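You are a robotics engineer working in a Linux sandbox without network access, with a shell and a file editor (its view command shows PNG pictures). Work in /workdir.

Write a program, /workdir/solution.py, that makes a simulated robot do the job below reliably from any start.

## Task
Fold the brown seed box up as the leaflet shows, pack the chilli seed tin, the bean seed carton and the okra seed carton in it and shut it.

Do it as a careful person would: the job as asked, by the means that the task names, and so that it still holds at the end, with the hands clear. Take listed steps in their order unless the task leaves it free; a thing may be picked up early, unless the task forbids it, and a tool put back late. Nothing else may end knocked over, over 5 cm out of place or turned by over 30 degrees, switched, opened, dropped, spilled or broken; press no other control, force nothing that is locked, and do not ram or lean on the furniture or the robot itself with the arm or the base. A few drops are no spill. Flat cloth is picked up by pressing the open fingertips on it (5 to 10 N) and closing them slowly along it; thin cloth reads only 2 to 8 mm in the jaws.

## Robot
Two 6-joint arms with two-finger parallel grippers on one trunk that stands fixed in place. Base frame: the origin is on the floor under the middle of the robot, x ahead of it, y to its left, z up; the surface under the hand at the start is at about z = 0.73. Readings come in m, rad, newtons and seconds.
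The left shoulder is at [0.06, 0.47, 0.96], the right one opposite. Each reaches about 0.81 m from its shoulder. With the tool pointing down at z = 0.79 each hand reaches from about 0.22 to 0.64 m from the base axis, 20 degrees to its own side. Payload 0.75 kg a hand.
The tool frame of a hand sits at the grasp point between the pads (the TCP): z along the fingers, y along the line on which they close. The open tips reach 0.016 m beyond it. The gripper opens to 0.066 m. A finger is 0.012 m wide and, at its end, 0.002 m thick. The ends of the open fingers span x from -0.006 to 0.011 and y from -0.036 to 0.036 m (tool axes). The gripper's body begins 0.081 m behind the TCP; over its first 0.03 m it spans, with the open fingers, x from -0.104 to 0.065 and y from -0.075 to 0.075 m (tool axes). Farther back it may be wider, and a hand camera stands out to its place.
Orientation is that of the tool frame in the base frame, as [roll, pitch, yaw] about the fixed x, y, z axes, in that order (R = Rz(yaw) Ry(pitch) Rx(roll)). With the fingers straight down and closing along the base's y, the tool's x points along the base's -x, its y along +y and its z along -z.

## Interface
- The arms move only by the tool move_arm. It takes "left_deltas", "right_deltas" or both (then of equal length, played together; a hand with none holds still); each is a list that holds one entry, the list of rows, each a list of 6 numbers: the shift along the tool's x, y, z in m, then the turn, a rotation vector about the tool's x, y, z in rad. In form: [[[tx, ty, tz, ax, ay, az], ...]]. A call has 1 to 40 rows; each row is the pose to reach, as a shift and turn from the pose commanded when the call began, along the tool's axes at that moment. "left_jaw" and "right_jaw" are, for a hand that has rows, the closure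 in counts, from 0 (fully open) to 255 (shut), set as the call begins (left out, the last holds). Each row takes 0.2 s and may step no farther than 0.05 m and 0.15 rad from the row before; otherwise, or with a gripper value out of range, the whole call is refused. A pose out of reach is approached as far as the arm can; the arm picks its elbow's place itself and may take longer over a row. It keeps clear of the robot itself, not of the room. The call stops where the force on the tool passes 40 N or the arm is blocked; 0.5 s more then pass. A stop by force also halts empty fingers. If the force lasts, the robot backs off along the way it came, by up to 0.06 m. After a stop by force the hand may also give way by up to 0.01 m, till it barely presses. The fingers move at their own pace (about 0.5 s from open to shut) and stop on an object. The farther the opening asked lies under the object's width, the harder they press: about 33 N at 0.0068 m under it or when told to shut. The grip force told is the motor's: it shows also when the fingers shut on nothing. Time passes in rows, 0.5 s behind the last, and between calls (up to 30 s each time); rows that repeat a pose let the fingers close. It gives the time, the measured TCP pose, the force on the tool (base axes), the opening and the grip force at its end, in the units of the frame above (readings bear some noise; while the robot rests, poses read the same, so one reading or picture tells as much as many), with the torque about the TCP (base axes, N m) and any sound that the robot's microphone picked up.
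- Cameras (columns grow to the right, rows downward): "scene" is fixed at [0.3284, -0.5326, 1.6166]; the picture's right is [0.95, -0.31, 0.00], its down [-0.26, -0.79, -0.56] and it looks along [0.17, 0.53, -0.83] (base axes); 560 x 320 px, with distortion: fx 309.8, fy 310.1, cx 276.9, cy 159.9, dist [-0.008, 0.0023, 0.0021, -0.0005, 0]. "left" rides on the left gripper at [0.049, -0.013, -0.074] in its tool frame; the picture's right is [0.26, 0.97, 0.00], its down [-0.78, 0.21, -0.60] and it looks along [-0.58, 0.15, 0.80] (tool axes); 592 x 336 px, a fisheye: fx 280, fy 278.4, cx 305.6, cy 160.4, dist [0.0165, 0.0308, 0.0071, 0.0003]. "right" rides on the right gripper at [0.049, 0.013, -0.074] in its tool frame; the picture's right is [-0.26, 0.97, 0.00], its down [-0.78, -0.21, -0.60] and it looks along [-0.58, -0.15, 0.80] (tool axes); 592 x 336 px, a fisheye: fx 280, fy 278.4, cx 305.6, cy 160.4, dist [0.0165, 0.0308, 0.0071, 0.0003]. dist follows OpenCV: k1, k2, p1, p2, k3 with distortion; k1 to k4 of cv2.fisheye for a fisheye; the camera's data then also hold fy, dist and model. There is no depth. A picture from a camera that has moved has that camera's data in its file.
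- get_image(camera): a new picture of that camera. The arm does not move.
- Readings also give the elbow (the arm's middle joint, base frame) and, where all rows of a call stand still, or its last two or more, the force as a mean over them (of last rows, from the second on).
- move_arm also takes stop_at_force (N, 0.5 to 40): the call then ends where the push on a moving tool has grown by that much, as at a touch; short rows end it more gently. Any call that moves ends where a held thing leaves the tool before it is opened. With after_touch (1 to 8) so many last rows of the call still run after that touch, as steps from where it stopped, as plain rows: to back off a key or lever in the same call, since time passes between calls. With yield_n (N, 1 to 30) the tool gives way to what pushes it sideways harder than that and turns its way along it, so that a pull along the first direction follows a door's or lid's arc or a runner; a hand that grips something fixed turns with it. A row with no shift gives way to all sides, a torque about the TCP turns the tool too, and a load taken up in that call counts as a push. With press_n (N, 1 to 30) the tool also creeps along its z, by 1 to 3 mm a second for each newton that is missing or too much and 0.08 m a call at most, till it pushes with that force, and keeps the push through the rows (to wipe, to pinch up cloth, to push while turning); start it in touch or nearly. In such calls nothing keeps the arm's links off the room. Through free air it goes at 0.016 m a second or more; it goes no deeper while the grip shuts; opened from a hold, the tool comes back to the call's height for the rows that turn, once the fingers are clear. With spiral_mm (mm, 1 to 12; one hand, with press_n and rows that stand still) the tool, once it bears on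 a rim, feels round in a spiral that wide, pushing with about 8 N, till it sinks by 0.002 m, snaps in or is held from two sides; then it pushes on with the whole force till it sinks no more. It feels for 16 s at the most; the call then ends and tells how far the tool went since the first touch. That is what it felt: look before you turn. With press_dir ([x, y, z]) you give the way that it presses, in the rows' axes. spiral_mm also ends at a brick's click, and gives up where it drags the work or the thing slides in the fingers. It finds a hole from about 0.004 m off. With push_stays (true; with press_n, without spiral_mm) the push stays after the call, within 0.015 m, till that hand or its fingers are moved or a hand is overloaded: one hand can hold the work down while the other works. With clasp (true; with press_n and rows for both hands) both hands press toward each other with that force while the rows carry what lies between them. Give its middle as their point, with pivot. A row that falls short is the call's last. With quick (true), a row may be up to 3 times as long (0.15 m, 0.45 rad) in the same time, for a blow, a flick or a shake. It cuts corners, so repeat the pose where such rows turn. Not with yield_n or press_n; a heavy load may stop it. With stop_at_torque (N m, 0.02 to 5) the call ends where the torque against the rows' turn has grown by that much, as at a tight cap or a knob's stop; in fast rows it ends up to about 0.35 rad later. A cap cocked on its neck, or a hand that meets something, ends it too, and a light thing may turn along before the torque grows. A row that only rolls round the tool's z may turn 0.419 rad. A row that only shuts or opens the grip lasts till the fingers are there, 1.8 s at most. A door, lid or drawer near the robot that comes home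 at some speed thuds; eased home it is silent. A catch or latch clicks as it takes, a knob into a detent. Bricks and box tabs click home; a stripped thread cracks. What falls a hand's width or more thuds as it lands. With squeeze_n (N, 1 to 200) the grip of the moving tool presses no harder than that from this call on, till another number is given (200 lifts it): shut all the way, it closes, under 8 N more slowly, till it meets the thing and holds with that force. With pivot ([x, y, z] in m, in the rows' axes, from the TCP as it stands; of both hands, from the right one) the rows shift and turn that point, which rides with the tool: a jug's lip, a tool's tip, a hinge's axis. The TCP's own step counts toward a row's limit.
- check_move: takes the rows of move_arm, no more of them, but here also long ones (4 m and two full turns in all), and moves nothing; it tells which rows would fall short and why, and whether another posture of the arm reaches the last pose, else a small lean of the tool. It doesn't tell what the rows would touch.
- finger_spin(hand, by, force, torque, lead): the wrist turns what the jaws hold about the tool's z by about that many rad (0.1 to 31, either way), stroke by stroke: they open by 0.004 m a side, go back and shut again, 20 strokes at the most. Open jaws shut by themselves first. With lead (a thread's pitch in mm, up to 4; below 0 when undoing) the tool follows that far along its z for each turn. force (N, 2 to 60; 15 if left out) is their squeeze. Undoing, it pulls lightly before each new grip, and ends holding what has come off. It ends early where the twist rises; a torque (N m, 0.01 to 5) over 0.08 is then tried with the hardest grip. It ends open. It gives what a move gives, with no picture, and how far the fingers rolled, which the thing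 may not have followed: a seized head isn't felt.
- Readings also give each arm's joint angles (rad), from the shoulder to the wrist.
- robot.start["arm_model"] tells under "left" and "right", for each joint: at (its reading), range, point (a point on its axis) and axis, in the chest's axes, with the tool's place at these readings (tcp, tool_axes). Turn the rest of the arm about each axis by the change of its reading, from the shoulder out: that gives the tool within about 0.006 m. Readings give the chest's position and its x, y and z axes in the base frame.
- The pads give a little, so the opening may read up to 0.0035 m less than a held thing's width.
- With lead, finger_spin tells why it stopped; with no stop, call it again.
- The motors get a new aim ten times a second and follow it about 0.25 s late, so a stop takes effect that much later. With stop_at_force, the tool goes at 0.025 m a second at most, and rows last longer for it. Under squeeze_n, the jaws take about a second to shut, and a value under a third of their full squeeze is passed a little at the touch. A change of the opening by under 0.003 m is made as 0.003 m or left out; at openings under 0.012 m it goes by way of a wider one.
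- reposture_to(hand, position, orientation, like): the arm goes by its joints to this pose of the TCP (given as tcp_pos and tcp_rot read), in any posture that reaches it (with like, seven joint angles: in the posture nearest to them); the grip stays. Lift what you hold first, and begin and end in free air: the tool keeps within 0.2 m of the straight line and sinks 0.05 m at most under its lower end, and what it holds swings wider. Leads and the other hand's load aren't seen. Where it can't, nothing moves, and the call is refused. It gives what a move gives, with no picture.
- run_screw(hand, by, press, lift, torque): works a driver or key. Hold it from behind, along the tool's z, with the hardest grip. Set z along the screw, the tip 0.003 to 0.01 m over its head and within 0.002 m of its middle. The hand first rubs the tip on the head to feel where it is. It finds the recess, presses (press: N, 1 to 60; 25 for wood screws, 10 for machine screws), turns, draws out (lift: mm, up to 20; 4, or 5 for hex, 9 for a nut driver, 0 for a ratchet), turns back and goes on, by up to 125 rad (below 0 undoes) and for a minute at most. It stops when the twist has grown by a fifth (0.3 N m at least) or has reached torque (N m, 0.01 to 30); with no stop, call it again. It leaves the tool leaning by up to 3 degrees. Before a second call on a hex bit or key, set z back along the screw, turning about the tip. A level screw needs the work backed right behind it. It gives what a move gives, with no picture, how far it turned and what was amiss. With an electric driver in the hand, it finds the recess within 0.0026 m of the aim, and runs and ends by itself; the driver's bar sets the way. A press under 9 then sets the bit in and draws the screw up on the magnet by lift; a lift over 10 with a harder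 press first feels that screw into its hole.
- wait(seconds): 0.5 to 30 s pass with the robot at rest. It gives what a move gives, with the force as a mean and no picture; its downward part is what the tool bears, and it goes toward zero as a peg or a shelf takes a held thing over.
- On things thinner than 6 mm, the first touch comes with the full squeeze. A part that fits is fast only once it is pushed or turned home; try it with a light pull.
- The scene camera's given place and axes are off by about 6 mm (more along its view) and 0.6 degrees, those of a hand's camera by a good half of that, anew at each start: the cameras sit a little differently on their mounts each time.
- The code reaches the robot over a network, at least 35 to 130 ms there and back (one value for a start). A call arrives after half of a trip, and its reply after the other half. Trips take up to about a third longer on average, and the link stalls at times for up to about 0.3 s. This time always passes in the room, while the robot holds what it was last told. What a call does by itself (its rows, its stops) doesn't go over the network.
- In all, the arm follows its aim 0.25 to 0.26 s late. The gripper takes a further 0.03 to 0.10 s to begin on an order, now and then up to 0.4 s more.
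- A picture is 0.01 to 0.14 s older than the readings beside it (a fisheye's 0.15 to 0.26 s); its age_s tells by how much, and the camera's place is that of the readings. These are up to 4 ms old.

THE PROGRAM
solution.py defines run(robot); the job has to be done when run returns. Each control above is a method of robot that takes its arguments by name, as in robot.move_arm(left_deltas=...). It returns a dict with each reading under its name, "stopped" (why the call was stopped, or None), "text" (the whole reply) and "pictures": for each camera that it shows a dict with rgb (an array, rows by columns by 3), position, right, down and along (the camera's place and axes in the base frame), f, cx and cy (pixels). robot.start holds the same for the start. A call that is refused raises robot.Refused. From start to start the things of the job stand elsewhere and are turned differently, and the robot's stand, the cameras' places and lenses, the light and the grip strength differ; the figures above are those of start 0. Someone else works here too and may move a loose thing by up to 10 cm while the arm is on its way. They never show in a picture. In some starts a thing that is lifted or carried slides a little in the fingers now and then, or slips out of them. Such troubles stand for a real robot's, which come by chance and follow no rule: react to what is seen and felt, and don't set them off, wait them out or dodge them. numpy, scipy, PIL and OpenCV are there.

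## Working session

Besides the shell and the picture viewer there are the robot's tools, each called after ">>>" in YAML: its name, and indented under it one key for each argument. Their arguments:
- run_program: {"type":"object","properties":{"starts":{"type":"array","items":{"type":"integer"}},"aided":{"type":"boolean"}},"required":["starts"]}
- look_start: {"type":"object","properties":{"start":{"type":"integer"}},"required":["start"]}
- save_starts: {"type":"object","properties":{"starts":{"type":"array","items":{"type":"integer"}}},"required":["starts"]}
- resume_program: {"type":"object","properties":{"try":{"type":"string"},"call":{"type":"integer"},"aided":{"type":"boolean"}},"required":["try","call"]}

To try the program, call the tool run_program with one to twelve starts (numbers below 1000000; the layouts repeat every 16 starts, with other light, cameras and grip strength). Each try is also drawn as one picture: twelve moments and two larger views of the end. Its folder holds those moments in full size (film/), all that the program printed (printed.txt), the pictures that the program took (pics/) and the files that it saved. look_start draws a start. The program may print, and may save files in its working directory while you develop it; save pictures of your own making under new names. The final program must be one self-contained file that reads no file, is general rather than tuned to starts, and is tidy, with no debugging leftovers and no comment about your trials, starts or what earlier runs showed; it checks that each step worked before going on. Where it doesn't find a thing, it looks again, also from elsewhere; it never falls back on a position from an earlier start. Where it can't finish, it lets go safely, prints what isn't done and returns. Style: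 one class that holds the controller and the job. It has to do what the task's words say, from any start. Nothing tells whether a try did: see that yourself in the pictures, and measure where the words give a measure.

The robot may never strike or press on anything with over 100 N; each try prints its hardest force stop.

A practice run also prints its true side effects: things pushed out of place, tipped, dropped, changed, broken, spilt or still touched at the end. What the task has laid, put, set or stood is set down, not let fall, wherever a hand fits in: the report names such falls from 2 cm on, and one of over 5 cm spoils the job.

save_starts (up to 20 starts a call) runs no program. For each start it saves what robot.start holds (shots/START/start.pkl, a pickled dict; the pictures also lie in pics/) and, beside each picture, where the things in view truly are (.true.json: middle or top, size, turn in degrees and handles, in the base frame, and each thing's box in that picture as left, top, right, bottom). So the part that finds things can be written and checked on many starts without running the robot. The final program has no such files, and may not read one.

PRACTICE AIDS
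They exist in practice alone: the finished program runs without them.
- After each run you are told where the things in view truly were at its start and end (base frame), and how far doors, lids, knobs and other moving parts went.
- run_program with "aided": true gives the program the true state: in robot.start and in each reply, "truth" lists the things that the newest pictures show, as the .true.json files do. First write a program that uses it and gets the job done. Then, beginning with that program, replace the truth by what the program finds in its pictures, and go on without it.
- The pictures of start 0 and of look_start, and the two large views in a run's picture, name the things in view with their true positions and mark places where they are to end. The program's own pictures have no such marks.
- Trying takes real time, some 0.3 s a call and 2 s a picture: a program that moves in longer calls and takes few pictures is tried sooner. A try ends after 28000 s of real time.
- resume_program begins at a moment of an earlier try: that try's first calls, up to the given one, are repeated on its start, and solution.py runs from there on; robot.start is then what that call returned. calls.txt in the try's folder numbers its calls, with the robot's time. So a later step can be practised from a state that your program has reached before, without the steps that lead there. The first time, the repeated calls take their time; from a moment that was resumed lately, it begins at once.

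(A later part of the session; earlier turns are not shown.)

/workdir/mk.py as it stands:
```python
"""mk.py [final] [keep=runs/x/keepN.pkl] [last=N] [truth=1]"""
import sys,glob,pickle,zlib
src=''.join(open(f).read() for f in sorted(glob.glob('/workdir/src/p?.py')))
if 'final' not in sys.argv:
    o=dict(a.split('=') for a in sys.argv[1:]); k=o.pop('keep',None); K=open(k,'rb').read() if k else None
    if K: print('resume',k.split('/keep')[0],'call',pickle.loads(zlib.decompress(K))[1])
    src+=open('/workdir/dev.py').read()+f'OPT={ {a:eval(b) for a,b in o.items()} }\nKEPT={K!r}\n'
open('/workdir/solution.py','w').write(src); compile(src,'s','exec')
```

View /workdir/v/a.png

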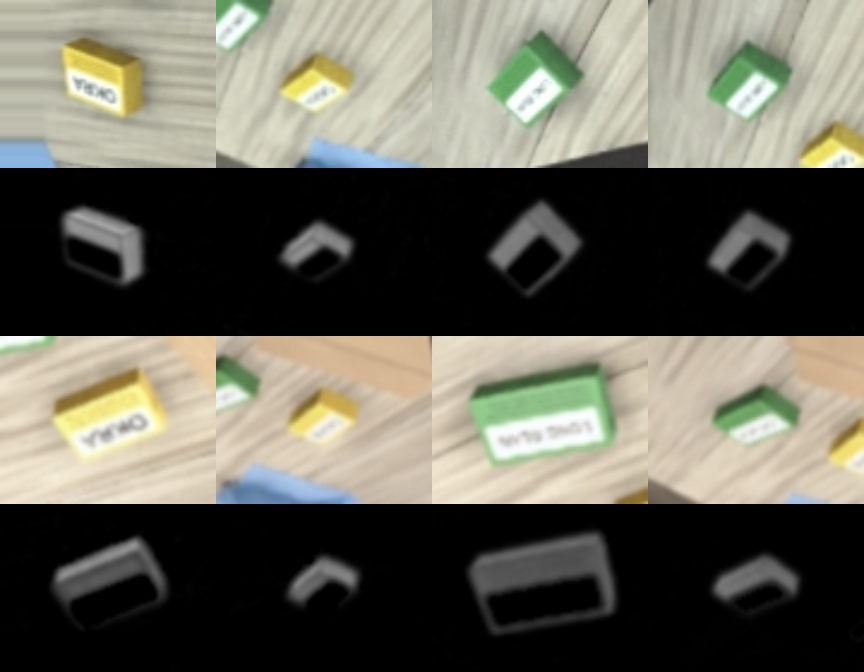

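```bash
cd /workdir && ls && wc -l src/*.py h1.py dev.py mk.py off.py && cat src/p1.py
```

```text
all.py
cal0.py
ctl1.py
dev.py
fits.pkl
geo.py
h1.py
kin0.py
last.sh
layouts.pkl
lib0.py
mk.py
mont.py
mounts.pkl
off.py
old
pics
runs
shots
solution.py
src
start0
t1.py
t2.py
t3.py
t4.py
top.py
v
vis0.py
vis1.py
  225 src/p1.py
  209 src/p2.py
  219 src/p3.py
   29 src/p4.py
   14 src/p9.py
  257 h1.py
   78 dev.py
    8 mk.py
   31 off.py
 1070 total
"""Folds the brown seed box, packs the tin and both cartons into it and shuts it.

Lengths are in mm and angles in degrees (joints in rad). The world frame is the base frame lowered
onto the table top. The box frame has its origin under the middle of the box's floor, y toward the
lid and z up; the right hand works on its +x side and the left hand, mirrored, on its -x side.
"""
import itertools
from types import SimpleNamespace

import cv2
import numpy as np
from scipy.linalg import block_diag
from scipy.spatial.transform import Rotation

LEFT, RIGHT = -1, 1
HANDS = {LEFT: "left", RIGHT: "right"}
X, Y, Z = np.eye(3)
TABLE = 730.0 * Z

# The arms: the fingertips in the tool frame, and each joint's friction band, sag and stiffness.
TIP = np.array([2.7, 0.0, 16.5])
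OPEN = 66.0
JOINTS = [0, 1, 3, 4, 5, 6]
PLAY = np.array([2.6, 20.5, 7.0, 3.3, 3.1, 3.3]) * 1e-3
SAG = np.array([0.0, 3.4, 2.2, 0.0, 0.0, 0.0]) * 1e-3
STIFFNESS = np.array([150.0, 265.0, 227.0, 78.0, 37.0, 10.0])
# Spread of an arm's errors: joint zeros, camera mount (shift, turn), shoulder (shift, turn).
ARM_SPREAD = np.repeat([2.0, 3.5, 0.3, 6.0, 0.6], [6, 3, 3, 3, 3])
# An open finger in the tool frame: three edges of its outline, and points that enclose it.
FINGER_EDGES = [((13.4, 46.3, -10), (7.6, 35.8, 17)), ((5.6, 33.2, 17), (-0.2, 33.2, 17)),
                ((-2.15, 33.2, 17), (-15, 36.7, -20))]
FINGER_PARTS = [[(8, 33, 17), (8, 36, 17), (-2, 33, 17), (-27, 38, -45), (21, 60, -45), (-34, 38, -80), (21, 60, -90)],
                [(0, 40, -38), (22, 40, -42), (14, 76, -36), (24, 76, -42), (27, 76, -90), (0, 76, -110)]]

# What is packed: its size, the angles of its colour (0 red, 90 yellow), and its place and turn in the box.
ITEMS = {
    "okra seed carton": SimpleNamespace(size=(60, 40, 20), round=False, hues=(68, 105), place=(-40, -20), turn=0),
    "bean seed carton": SimpleNamespace(size=(75, 45, 20), round=False, hues=(125, 200), place=(42, 0), turn=90),
    "chilli seed tin": SimpleNamespace(size=(51, 51, 20), round=True, hues=(-30, 25), place=(-28, 31), turn=90),
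}
TIN_LABEL = 44.0

# The part of the table that is searched, as a map of square cells.
CELL = 4.0
GRID = np.stack(np.meshgrid(np.arange(0, 900, CELL), np.arange(-600, 600, CELL), 0, indexing="ij"), -1)[:, :, 0]


def vec(*values):
    return np.array(values, float)


def unit(v):
    return v / np.linalg.norm(v, axis=-1, keepdims=True)


def sin(angle):
    return np.sin(np.radians(angle))


def cos(angle):
    return np.cos(np.radians(angle))


def wrap(angle, period=360):
    return (angle + period / 2) % period - period / 2


def rot(turn):
    """The matrix of a rotation vector given in degrees."""
    return cv2.Rodrigues(np.radians(np.asarray(turn, float)))[0]


def turn_of(matrix):
    """The rotation vector of a matrix, in degrees."""
    return Rotation.from_matrix(matrix).as_rotvec(degrees=True)


def tool(tilt, heading=0, roll=0, lean=0):
    """Tool axes for the right hand in the box frame.

    The fingers tilt from straight down toward -x (heading 0) or +y (heading 90). They close in that
    upright plane at roll 0 and across it at roll 90, camera on top. Lean then swings them toward +y.
    """
    down = np.c_[-Y, -X, -Z]
    return rot(X * lean) @ rot(-Z * heading) @ rot(Y * tilt) @ down @ rot(Z * roll)


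def blank():
    """The panels: parent, hinge point, hinge axis, flat outline and the kind of each of its sides.

    A side is a cut edge (c), a fold (f) or of no use to the eye (-).
    """
    def strip(half, near, far):
        return [(-half, near), (half, near), (half, far), (-half, far)]

    table = {
        "floor": (None, (0, 0), X, strip(91.5, -71.5, 71.5), "----"),
        "front wall": ("floor", (0, -71.5), -X, strip(89, -119.5, -71.5), "f-f-"),
        "wall top": ("front wall", (0, -119.5), -X, strip(88.2, -126.5, -119.5), "----"),
        "inner wall": ("wall top", (0, -126.5), -X, strip(88.2, -171.5, -126.5), "ccfc"),
        "back wall": ("floor", (0, 71.5), X, strip(89, 71.5, 119.5), "f---"),
        "lid": ("back wall", (0, 119.5), X, strip(87, 119.5, 252.5), "f---"),
        "flap": ("lid", (0, 252.5), X, [(-82, 252.5), (82, 252.5), (70.5, 292.5), (-70.5, 292.5)], "fccc"),
    }
    for s, hand in HANDS.items():
        half = {
            "side": ("floor", (91.5 * s, 0), -s * Y, [(91.5, -68), (138.7, -68), (138.7, 68), (91.5, 68)], "-c-f"),
            "front ear": (f"{hand} side", (0, -68), -X,
                          [(94, -126.7), (127.5, -126.7), (138.7, -106.5), (138.7, -68), (94, -68)], "cccf-"),
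            "back ear": (f"{hand} side", (0, 68), X,
                         [(94, 68), (138.7, 68), (138.7, 103), (127.5, 124.6), (94, 124.6)], "fcc--"),
            "wing": ("lid", (87 * s, 0), -s * Y,
                     [(87, 126), (96, 126.5), (106, 135), (115.6, 147.5), (126.3, 170), (126.3, 231), (87, 246.5)],
                     "--ccccf"),
        }
        for name, (parent, hinge, axis, outline, kinds) in half.items():
            table[f"{hand} {name}"] = (parent, hinge, axis, np.multiply(outline, (s, 1)), kinds)

    panels = {}
    for name, (parent, hinge, axis, outline, kinds) in table.items():
        corners = np.c_[outline, np.full(len(outline), 1.5)]
        sides = np.roll(corners, -1, 0) - corners
        outward = unit(np.cross(sides, Z))
        outward *= np.sign(outward[0] @ (corners[0] - corners.mean(0)))
        marks = [(corner + side * t, out, kind == "c")
                 for corner, side, out, kind in zip(corners, sides, outward, kinds) if kind != "-"
                 for t in np.linspace(0, 1, 2 * round(np.linalg.norm(side) / 7) + 1)[1::2]]
        points, normals, cut = (np.array(column) for column in zip(*marks)) if marks else (None,) * 3
        panels[name] = SimpleNamespace(parent=parent, hinge=vec(*hinge, 1.5), axis=axis, corners=corners,
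                                       outward=outward, points=points, normals=normals, cut=cut)
    return panels


PANELS = blank()
HINGES = list(PANELS)[1:]
FLAT = np.vstack([panel.corners for panel in PANELS.values()])
COMPASS = np.c_[cos(np.arange(0, 360, 10)), sin(np.arange(0, 360, 10))]
EDGED = [name for name in HINGES if PANELS[name].points is not None]


def placed(pose, folds):
    """For each panel the turn and shift that take it from the flat blank into the world."""
    frames = {"floor": (rot(Z * pose[2]), vec(pose[0], pose[1], 0))}
    for name in HINGES:
        panel = PANELS[name]
        axes, origin = frames[panel.parent]
        bend = rot(panel.axis * folds[name])
        frames[name] = (axes @ bend, origin + axes @ (panel.hinge - bend @ panel.hinge))
    return frames


def clearance(poses, outline, points):
    """For each pose of a convex outline, how far the nearest of the points lies outside it."""
    poses = np.asarray(poses, float)
    offsets = points[:, :2] @ (1, 1j) - (poses[..., :2] @ (1, 1j))[..., None]
    local = offsets * np.exp(-1j * np.radians(poses[..., 2:]))
    gap = np.full(local.shape, -np.inf)
    for way, extent in zip(COMPASS, (outline[:, :2] @ COMPASS.T).max(0)):
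        gap = np.maximum(gap, local.real * way[0] + local.imag * way[1] - extent)
    return gap.min(-1, initial=np.inf)


def edge_points(frames, names):
    return np.vstack([PANELS[name].points @ frames[name][0].T + frames[name][1] for name in names])


def card_depth(frames, eye, rays):
    """How far each unit ray runs from the eye before it meets the card; infinite if it misses."""
    depth = np.full(len(rays), np.inf)
    for name, (axes, origin) in frames.items():
        panel = PANELS[name]
        start, along = (eye - origin) @ axes, rays @ axes
        run = (1.5 - start[2]) / (along[:, 2] + 1e-12)
        inside = (start + along * run[:, None]) @ panel.outward.T < (panel.corners * panel.outward).sum(1)
        depth = np.where(inside.all(1) & (run > 0), np.minimum(depth, run), depth)
    return depth


def project(lens, camera, points):
    """The pixels of points in a hand's fisheye camera, which stands at camera = (place, axes)."""
    v = (points - camera[0]) @ camera[1]
    radius = np.hypot(v[..., 0], v[..., 1]) + 1e-9
    angle = np.arctan2(radius, v[..., 2])
    bent = angle * np.polyval([*lens.dist[::-1], 1], angle ** 2)
    return v[..., :2] * (bent / radius)[..., None] * lens.focal + lens.centre


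def rays_of(lens, camera, pixels):
    """The unit rays through pixels of a hand's camera, in the world."""
    flat = (pixels - lens.centre) / lens.focal
    angles = np.linspace(0, 1.4, 100)
    angle = np.interp(np.linalg.norm(flat, axis=1), angles * np.polyval([*lens.dist[::-1], 1], angles ** 2), angles)
    return np.c_[unit(flat) * np.sin(angle)[:, None], np.cos(angle)] @ camera[1].T


def sample(image, pixels):
    """The values of an image at fractional pixels; zero outside it."""
    grid = np.clip(pixels, -9, 4000).astype(np.float32).reshape(-1, pixels.shape[-2], 2)
    return cv2.remap(image, grid, None, cv2.INTER_LINEAR).reshape(pixels.shape[:-1] + image.shape[2:])


def filtered(profiles, kernel):
    return np.lib.stride_tricks.sliding_window_view(profiles, len(kernel), axis=-1) @ kernel


def peaks(curves):
    """The place (from the middle) and the height of each row's highest point."""
    rows, best = np.arange(len(curves)), curves[:, 1:-1].argmax(1) + 1
    before, top, after = curves[rows, best - 1], curves[rows, best], curves[rows, best + 1]
    fraction = np.clip(0.5 * (after - before) / np.maximum(2 * top - before - after, 1e-9), -1, 1)
    return best + fraction - (curves.shape[1] - 1) / 2, top


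def solve(residuals, start, mean, weight, scale, noise=1.0, rounds=3):
    """Robust least squares with a Gaussian prior. Gives the solution and its information matrix."""
    x = np.array(start, float)
    for _ in range(rounds):
        r = residuals(x)
        jacobian = np.array([residuals(x + step * 1e-3) - r for step in np.eye(len(x))]).T * 1e3
        trust = 1 / (scale ** 2 + r ** 2) / noise ** 2
        information = jacobian.T @ (jacobian * trust[:, None]) + weight
        x -= np.linalg.solve(information, jacobian.T @ (trust * r) + weight @ (x - mean))
    return x, information
```

```bash
cd /workdir && cat src/p2.py src/p4.py src/p9.py
```

```text
class SeedBoxJob:
    """The controller of both arms and the job. A RuntimeError means that an action has miscarried."""

    def __init__(self, robot):
        self.robot = robot
        self.reply = robot.start
        self.clicks = 0
        self.arms = {}
        for s in HANDS:
            self.set_up_arm(s)
        self.pose = None
        self.folds = dict.fromkeys(HINGES, 0.0)
        self.views = []
        self.items = {}

    # ---------------------------------------------------------------- the arms

    def set_up_arm(self, s):
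        model, picture = self.reply["arm_model"][HANDS[s]], self.reply["pictures"][HANDS[s]]
        chest = np.array(self.reply["chest position"]) * 1e3 - TABLE
        place, axes = self.reading(s)
        camera_axes = rot(turn_of(np.c_[picture["right"], picture["down"], picture["along"]]))
        arm = self.arms[s] = SimpleNamespace(
            zero=np.array(model["at"])[JOINTS], limits=np.array(model["range"])[JOINTS].T,
            points=np.array(model["point"])[JOINTS] * 1e3 + chest, axes=unit(np.array(model["axis"])[JOINTS]),
            tcp=np.array(model["tcp"]) * 1e3 + chest, tool=rot(turn_of(np.array(model["tool_axes"]).T)),
            mount=((np.array(picture["position"]) * 1e3 - TABLE - place) @ axes, axes.T @ camera_axes),
            lens=SimpleNamespace(focal=vec(picture["f"], picture["fy"]), centre=vec(picture["cx"], picture["cy"]),
                                 dist=np.array(picture["dist"])),
            errors=np.zeros(18), certainty=np.diag(ARM_SPREAD ** -2), clear=None,
            command=(place, axes), slack=np.zeros(6), settled=0, jaws=OPEN)
        arm.joints = self.read_joints(s)
        arm.aim = (*self.tip(s), np.zeros(3))

    def reading(self, s):
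        place, angles = self.reply[f"{HANDS[s]}_tcp_pos"], self.reply[f"{HANDS[s]}_tcp_rot"]
        return np.array(place) * 1e3 - TABLE, Rotation.from_euler("xyz", angles).as_matrix()

    def width(self, s):
        return self.reply[f"{HANDS[s]}_gripper_width"] * 1e3

    def read_joints(self, s):
        return self.inverse(s, *self.reading(s), np.array(self.reply[f"{HANDS[s]}_joint angles"])[JOINTS])[0]

    def forward(self, s, joints):
        """The TCP's place and axes by the arm's model, with the joints' points and axes."""
        arm = self.arms[s]
        turn, shift, points, axes = np.eye(3), np.zeros(3), [], []
        for point, axis, angle in zip(arm.points, arm.axes, np.degrees(joints - arm.zero)):
            points.append(turn @ point + shift)
            axes.append(turn @ axis)
            turn = turn @ rot(axis * angle)
            shift = points[-1] - turn @ point
        return turn @ arm.tcp + shift, turn @ arm.tool, np.array(points), np.array(axes)

    def inverse(self, s, place, axes, joints):
        for _ in range(40):
            tcp, now, points, joint_axes = self.forward(s, joints)
            miss = np.r_[(place - tcp) / 1e3, np.radians(turn_of(axes @ now.T))]
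            if np.abs(miss).max() < 2e-5:
                return joints, True
            jacobian = np.c_[np.cross(joint_axes, tcp - points) / 1e3, joint_axes]
            step = np.linalg.solve(jacobian @ jacobian.T + 1e-6 * np.eye(6), jacobian @ miss)
            joints = np.clip(joints + step * min(1, 0.3 / np.abs(step).max()), *self.arms[s].limits)
        return joints, False

    def true_tool(self, s, joints, errors):
        """Where the TCP truly is at these joint readings."""
        shoulder, tilt = self.arms[s].points[1], rot(errors[15:])
        place, axes = self.forward(s, joints + np.radians(errors[:6]))[:2]
        return shoulder + errors[12:15] + tilt @ (place - shoulder), tilt @ axes

    def tip(self, s, joints=None):
        """The point between the fingertips and the tool's axes."""
        place, axes = self.true_tool(s, self.read_joints(s) if joints is None else joints, self.arms[s].errors)
        return place + axes @ TIP, axes

    def joints_for(self, s, tip, axes, near):
        """The joint readings that truly bring the fingertips to this pose, or None."""
        arm = self.arms[s]
        shoulder, tilt, offsets = arm.points[1], rot(arm.errors[15:]), np.radians(arm.errors[:6])
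        place = shoulder + (tip - axes @ TIP - shoulder - arm.errors[12:15]) @ tilt
        joints, reached = self.inverse(s, place, tilt.T @ axes, near + offsets)
        return joints - offsets if reached else None

    def posture_for(self, s, tip, axes):
        """Like joints_for, but always with the wrist bent downward, wherever the arm now is."""
        for roll in (0, 2, -2):
            joints = self.joints_for(s, tip, axes, vec(0.8, 0.5, 1.3, 0, 1.2, roll))
            if joints is not None and joints[4] > 0:
                return joints
        return None

    def command_for(self, s, joints, slack, force):
        """The pose to ask for so that the soft joints come to rest here while the fingers exert force."""
        tcp, _, points, axes = self.forward(s, joints)
        links = ((1, (points[1] + points[2]) / 2, 7.85), (2, (points[2] + points[4]) / 2, 7.26),
                 (5, (points[4] + tcp) / 2, 7.36))
        gravity = sum((np.arange(6) <= last) * np.cross(axes, middle - points)[:, 2] * weight
                      for last, middle, weight in links) / 1e3
        push = np.cross(axes, tcp - points) @ force / 1e3
        return self.forward(s, joints + slack * PLAY + gravity * SAG + push / STIFFNESS)[:2]

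    # ---------------------------------------------------------------- motion

    @staticmethod
    def interpolate(starts, paths, shift, turn, least=1):
        """Cuts the hands' paths, leg by leg and in step with each other, into short rows."""
        rows, now = {s: [] for s in paths}, dict(starts)
        for leg in range(max(map(len, paths.values()))):
            ends = {s: path[min(leg, len(path) - 1)] for s, path in paths.items()}
            turns = {s: turn_of(now[s][1].T @ ends[s][1]) for s in paths}
            count = max(least, *(int(max(np.linalg.norm(ends[s][0] - now[s][0]) / shift,
                                         np.linalg.norm(turns[s]) / turn)) + 1 for s in paths))
            for s, end in ends.items():
                for t in np.arange(1, count + 1) / count:
                    row = [a + (b - a) * t for a, b in zip(now[s], end)]
                    row[1] = now[s][1] @ rot(turns[s] * t)
                    rows[s].append(tuple(row))
                now[s] = end
        return rows

    def play(self, rows, jaws, settle, pace=45, **options):
        """Sends rows of (fingertip place, tool axes, force) to the arms.

        With settle the hands end in free air, and what they then miss corrects later commands.
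        """
        commands, ends = {s: [] for s in rows}, {}
        for s, path in rows.items():
            joints, slack = self.arms[s].joints, self.arms[s].slack
            for tip, axes, force in path:
                before, joints = joints, self.joints_for(s, tip, axes, joints)
                if joints is None:
                    raise RuntimeError(f"the {HANDS[s]} hand cannot reach {tip.round()}")
                slack = np.clip(slack + (joints - before) / 0.002, -1, 1)
                commands[s].append(self.command_for(s, joints, slack, force))
            ends[s] = joints, slack, path[-1]
        commands = self.interpolate({s: self.arms[s].command for s in rows}, commands, pace, 8)
        for first in range(0, max(map(len, commands.values())), 40):
            self.send({s: path[first:first + 40] for s, path in commands.items()}, jaws, options)
        for s in rows:
            arm = self.arms[s]
            arm.joints, arm.slack, arm.aim = ends[s]
            if settle:
                arm.settled += 1
                gain = max(0.3, 1 / arm.settled)
                wanted, got = self.forward(s, arm.joints), self.reading(s)
                arm.command = (arm.command[0] + gain * (got[0] - wanted[0]),
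                               rot(gain * turn_of(got[1] @ wanted[1].T)) @ arm.command[1])

    def send(self, commands, jaws, options):
        call = dict(options)
        for s, path in commands.items():
            place, axes = self.arms[s].command
            call[f"{HANDS[s]}_deltas"] = [[np.r_[(p - place) @ axes / 1e3, np.radians(turn_of(axes.T @ a))].tolist()
                                           for p, a in path]]
            if jaws.get(s) is not None:
                self.arms[s].jaws = jaws[s]
                call[f"{HANDS[s]}_jaw"] = int(np.clip(round(255 * (1 - jaws[s] / OPEN)), 0, 255))
        try:
            self.reply = self.robot.move_arm(**call)
        except self.robot.Refused as refusal:
            raise RuntimeError(f"a move was refused: {refusal}") from None
        self.clicks += self.reply["text"].count("click")
        for s, path in commands.items():
            self.arms[s].command = path[-1]
        short = [line for line in self.reply["text"].splitlines() if "out of reach" in line]
        if self.reply["stopped"] or short:
            for s, arm in self.arms.items():
                arm.command, arm.joints, arm.settled = self.reading(s), self.read_joints(s), 0
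                arm.aim = (*self.tip(s), np.zeros(3))
            raise RuntimeError(f"a move was cut short: {self.reply['stopped'] or short[0]}")

    def move(self, paths, jaws=None, step=25, least=1, hold=0, settle=False, **options):
        """Leads one hand or both through their poses along straight lines."""
        rows = self.interpolate({s: self.arms[s].aim for s in paths}, paths, step, 6, least)
        self.play({s: path + path[-1:] * (hold + settle) for s, path in rows.items()}, jaws or {}, settle, **options)

    def go(self, s, *path, jaws=None, **options):
        self.move({s: path}, {s: jaws}, **options)

    def travel(self, goals, jaws=None):
        """Takes one hand or both through free air to a pose, evenly in their joints."""
        ends = {s: self.posture_for(s, *goal[:2]) for s, goal in goals.items()}
        count = 1
        for s, end in ends.items():
            if end is None:
                raise RuntimeError(f"the {HANDS[s]} hand cannot reach {goals[s][0].round()}")
            way = [self.tip(s, joints) for joints in np.linspace(self.arms[s].joints, end, 6)]
            for (a, a_axes), (b, b_axes) in zip(way, way[1:]):
                count = max(count, np.linalg.norm(b - a) / 6.5, np.linalg.norm(turn_of(a_axes.T @ b_axes)) / 1.4)
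        self.play({s: [(*self.tip(s, joints), np.zeros(3))
                       for joints in np.linspace(self.arms[s].joints, end, int(count) + 2)[1:]] + [goals[s]]
                   for s, end in ends.items()}, jaws or {}, True)

    def wait(self, seconds):
        self.reply = self.robot.wait(seconds=seconds)
        self.clicks += self.reply["text"].count("click")

    def at(self, s, point, axes, force=0, pose=None):
        """The world pose for one given in the box frame, mirrored for the left hand.

        A plain number for the force presses straight down.
        """
        pose = self.pose if pose is None else pose
        turn = rot(Z * pose[2]) @ np.diag([s, 1, 1])
        force = -force * Z if np.isscalar(force) else force
        return vec(pose[0], pose[1], 0) + turn @ point, turn @ axes @ np.diag([1, s, 1]), turn @ force

    def photograph(self, poses):
        """Takes the open hands to these poses and a picture with each."""
        self.travel(poses, dict.fromkeys(poses, OPEN))
        views = [self.snap(s) for s in poses]
        for view in views:
            if self.arms[view.s].clear is not None:
                self.develop(view)
        return views

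    def survey(self):
        """Looks over the whole table, finds the blank and learns roughly how far the arms' readings are off."""
        ahead = vec(0, 0, -90)
        stations = [((150, 270, 280), tool(0)), ((230, 300, 270), tool(0, lean=-20, roll=35)),
                    ((170, 400, 280), tool(0, lean=16)), ((130, 440, 250), tool(14, roll=-50, lean=8)),
                    ((130, 330, 250), tool(16, roll=-80, lean=-8)), ((130, 330, 230), tool(22, roll=10))]
        views = []
        for point, axes in stations:
            views += self.photograph({s: self.at(s, point, axes, pose=ahead) for s in HANDS})
        for s in HANDS:
            self.find_fingers(s, views)
        for view in views:
            self.develop(view)
        self.pose = vec(400, 0, 0)
        self.search(views, range(0, 360, 6))
        return self.fit(views, (40, 28, 18, 10, 5, 3), calibrate=True)

    def steps(self):
        return [("find the blank", self.survey)]

    def run(self):
        steps = self.steps()
        for index, (_, step) in enumerate(steps):
            try:
                step()
            except RuntimeError as trouble:
                self.let_go()
                print(f"Gave up, as {trouble}. Not done: {', '.join(name for name, _ in steps[index:])}.")
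                return
        print("The box is folded, packed and shut.")


def run(robot):
    SeedBoxJob(robot).run()
```

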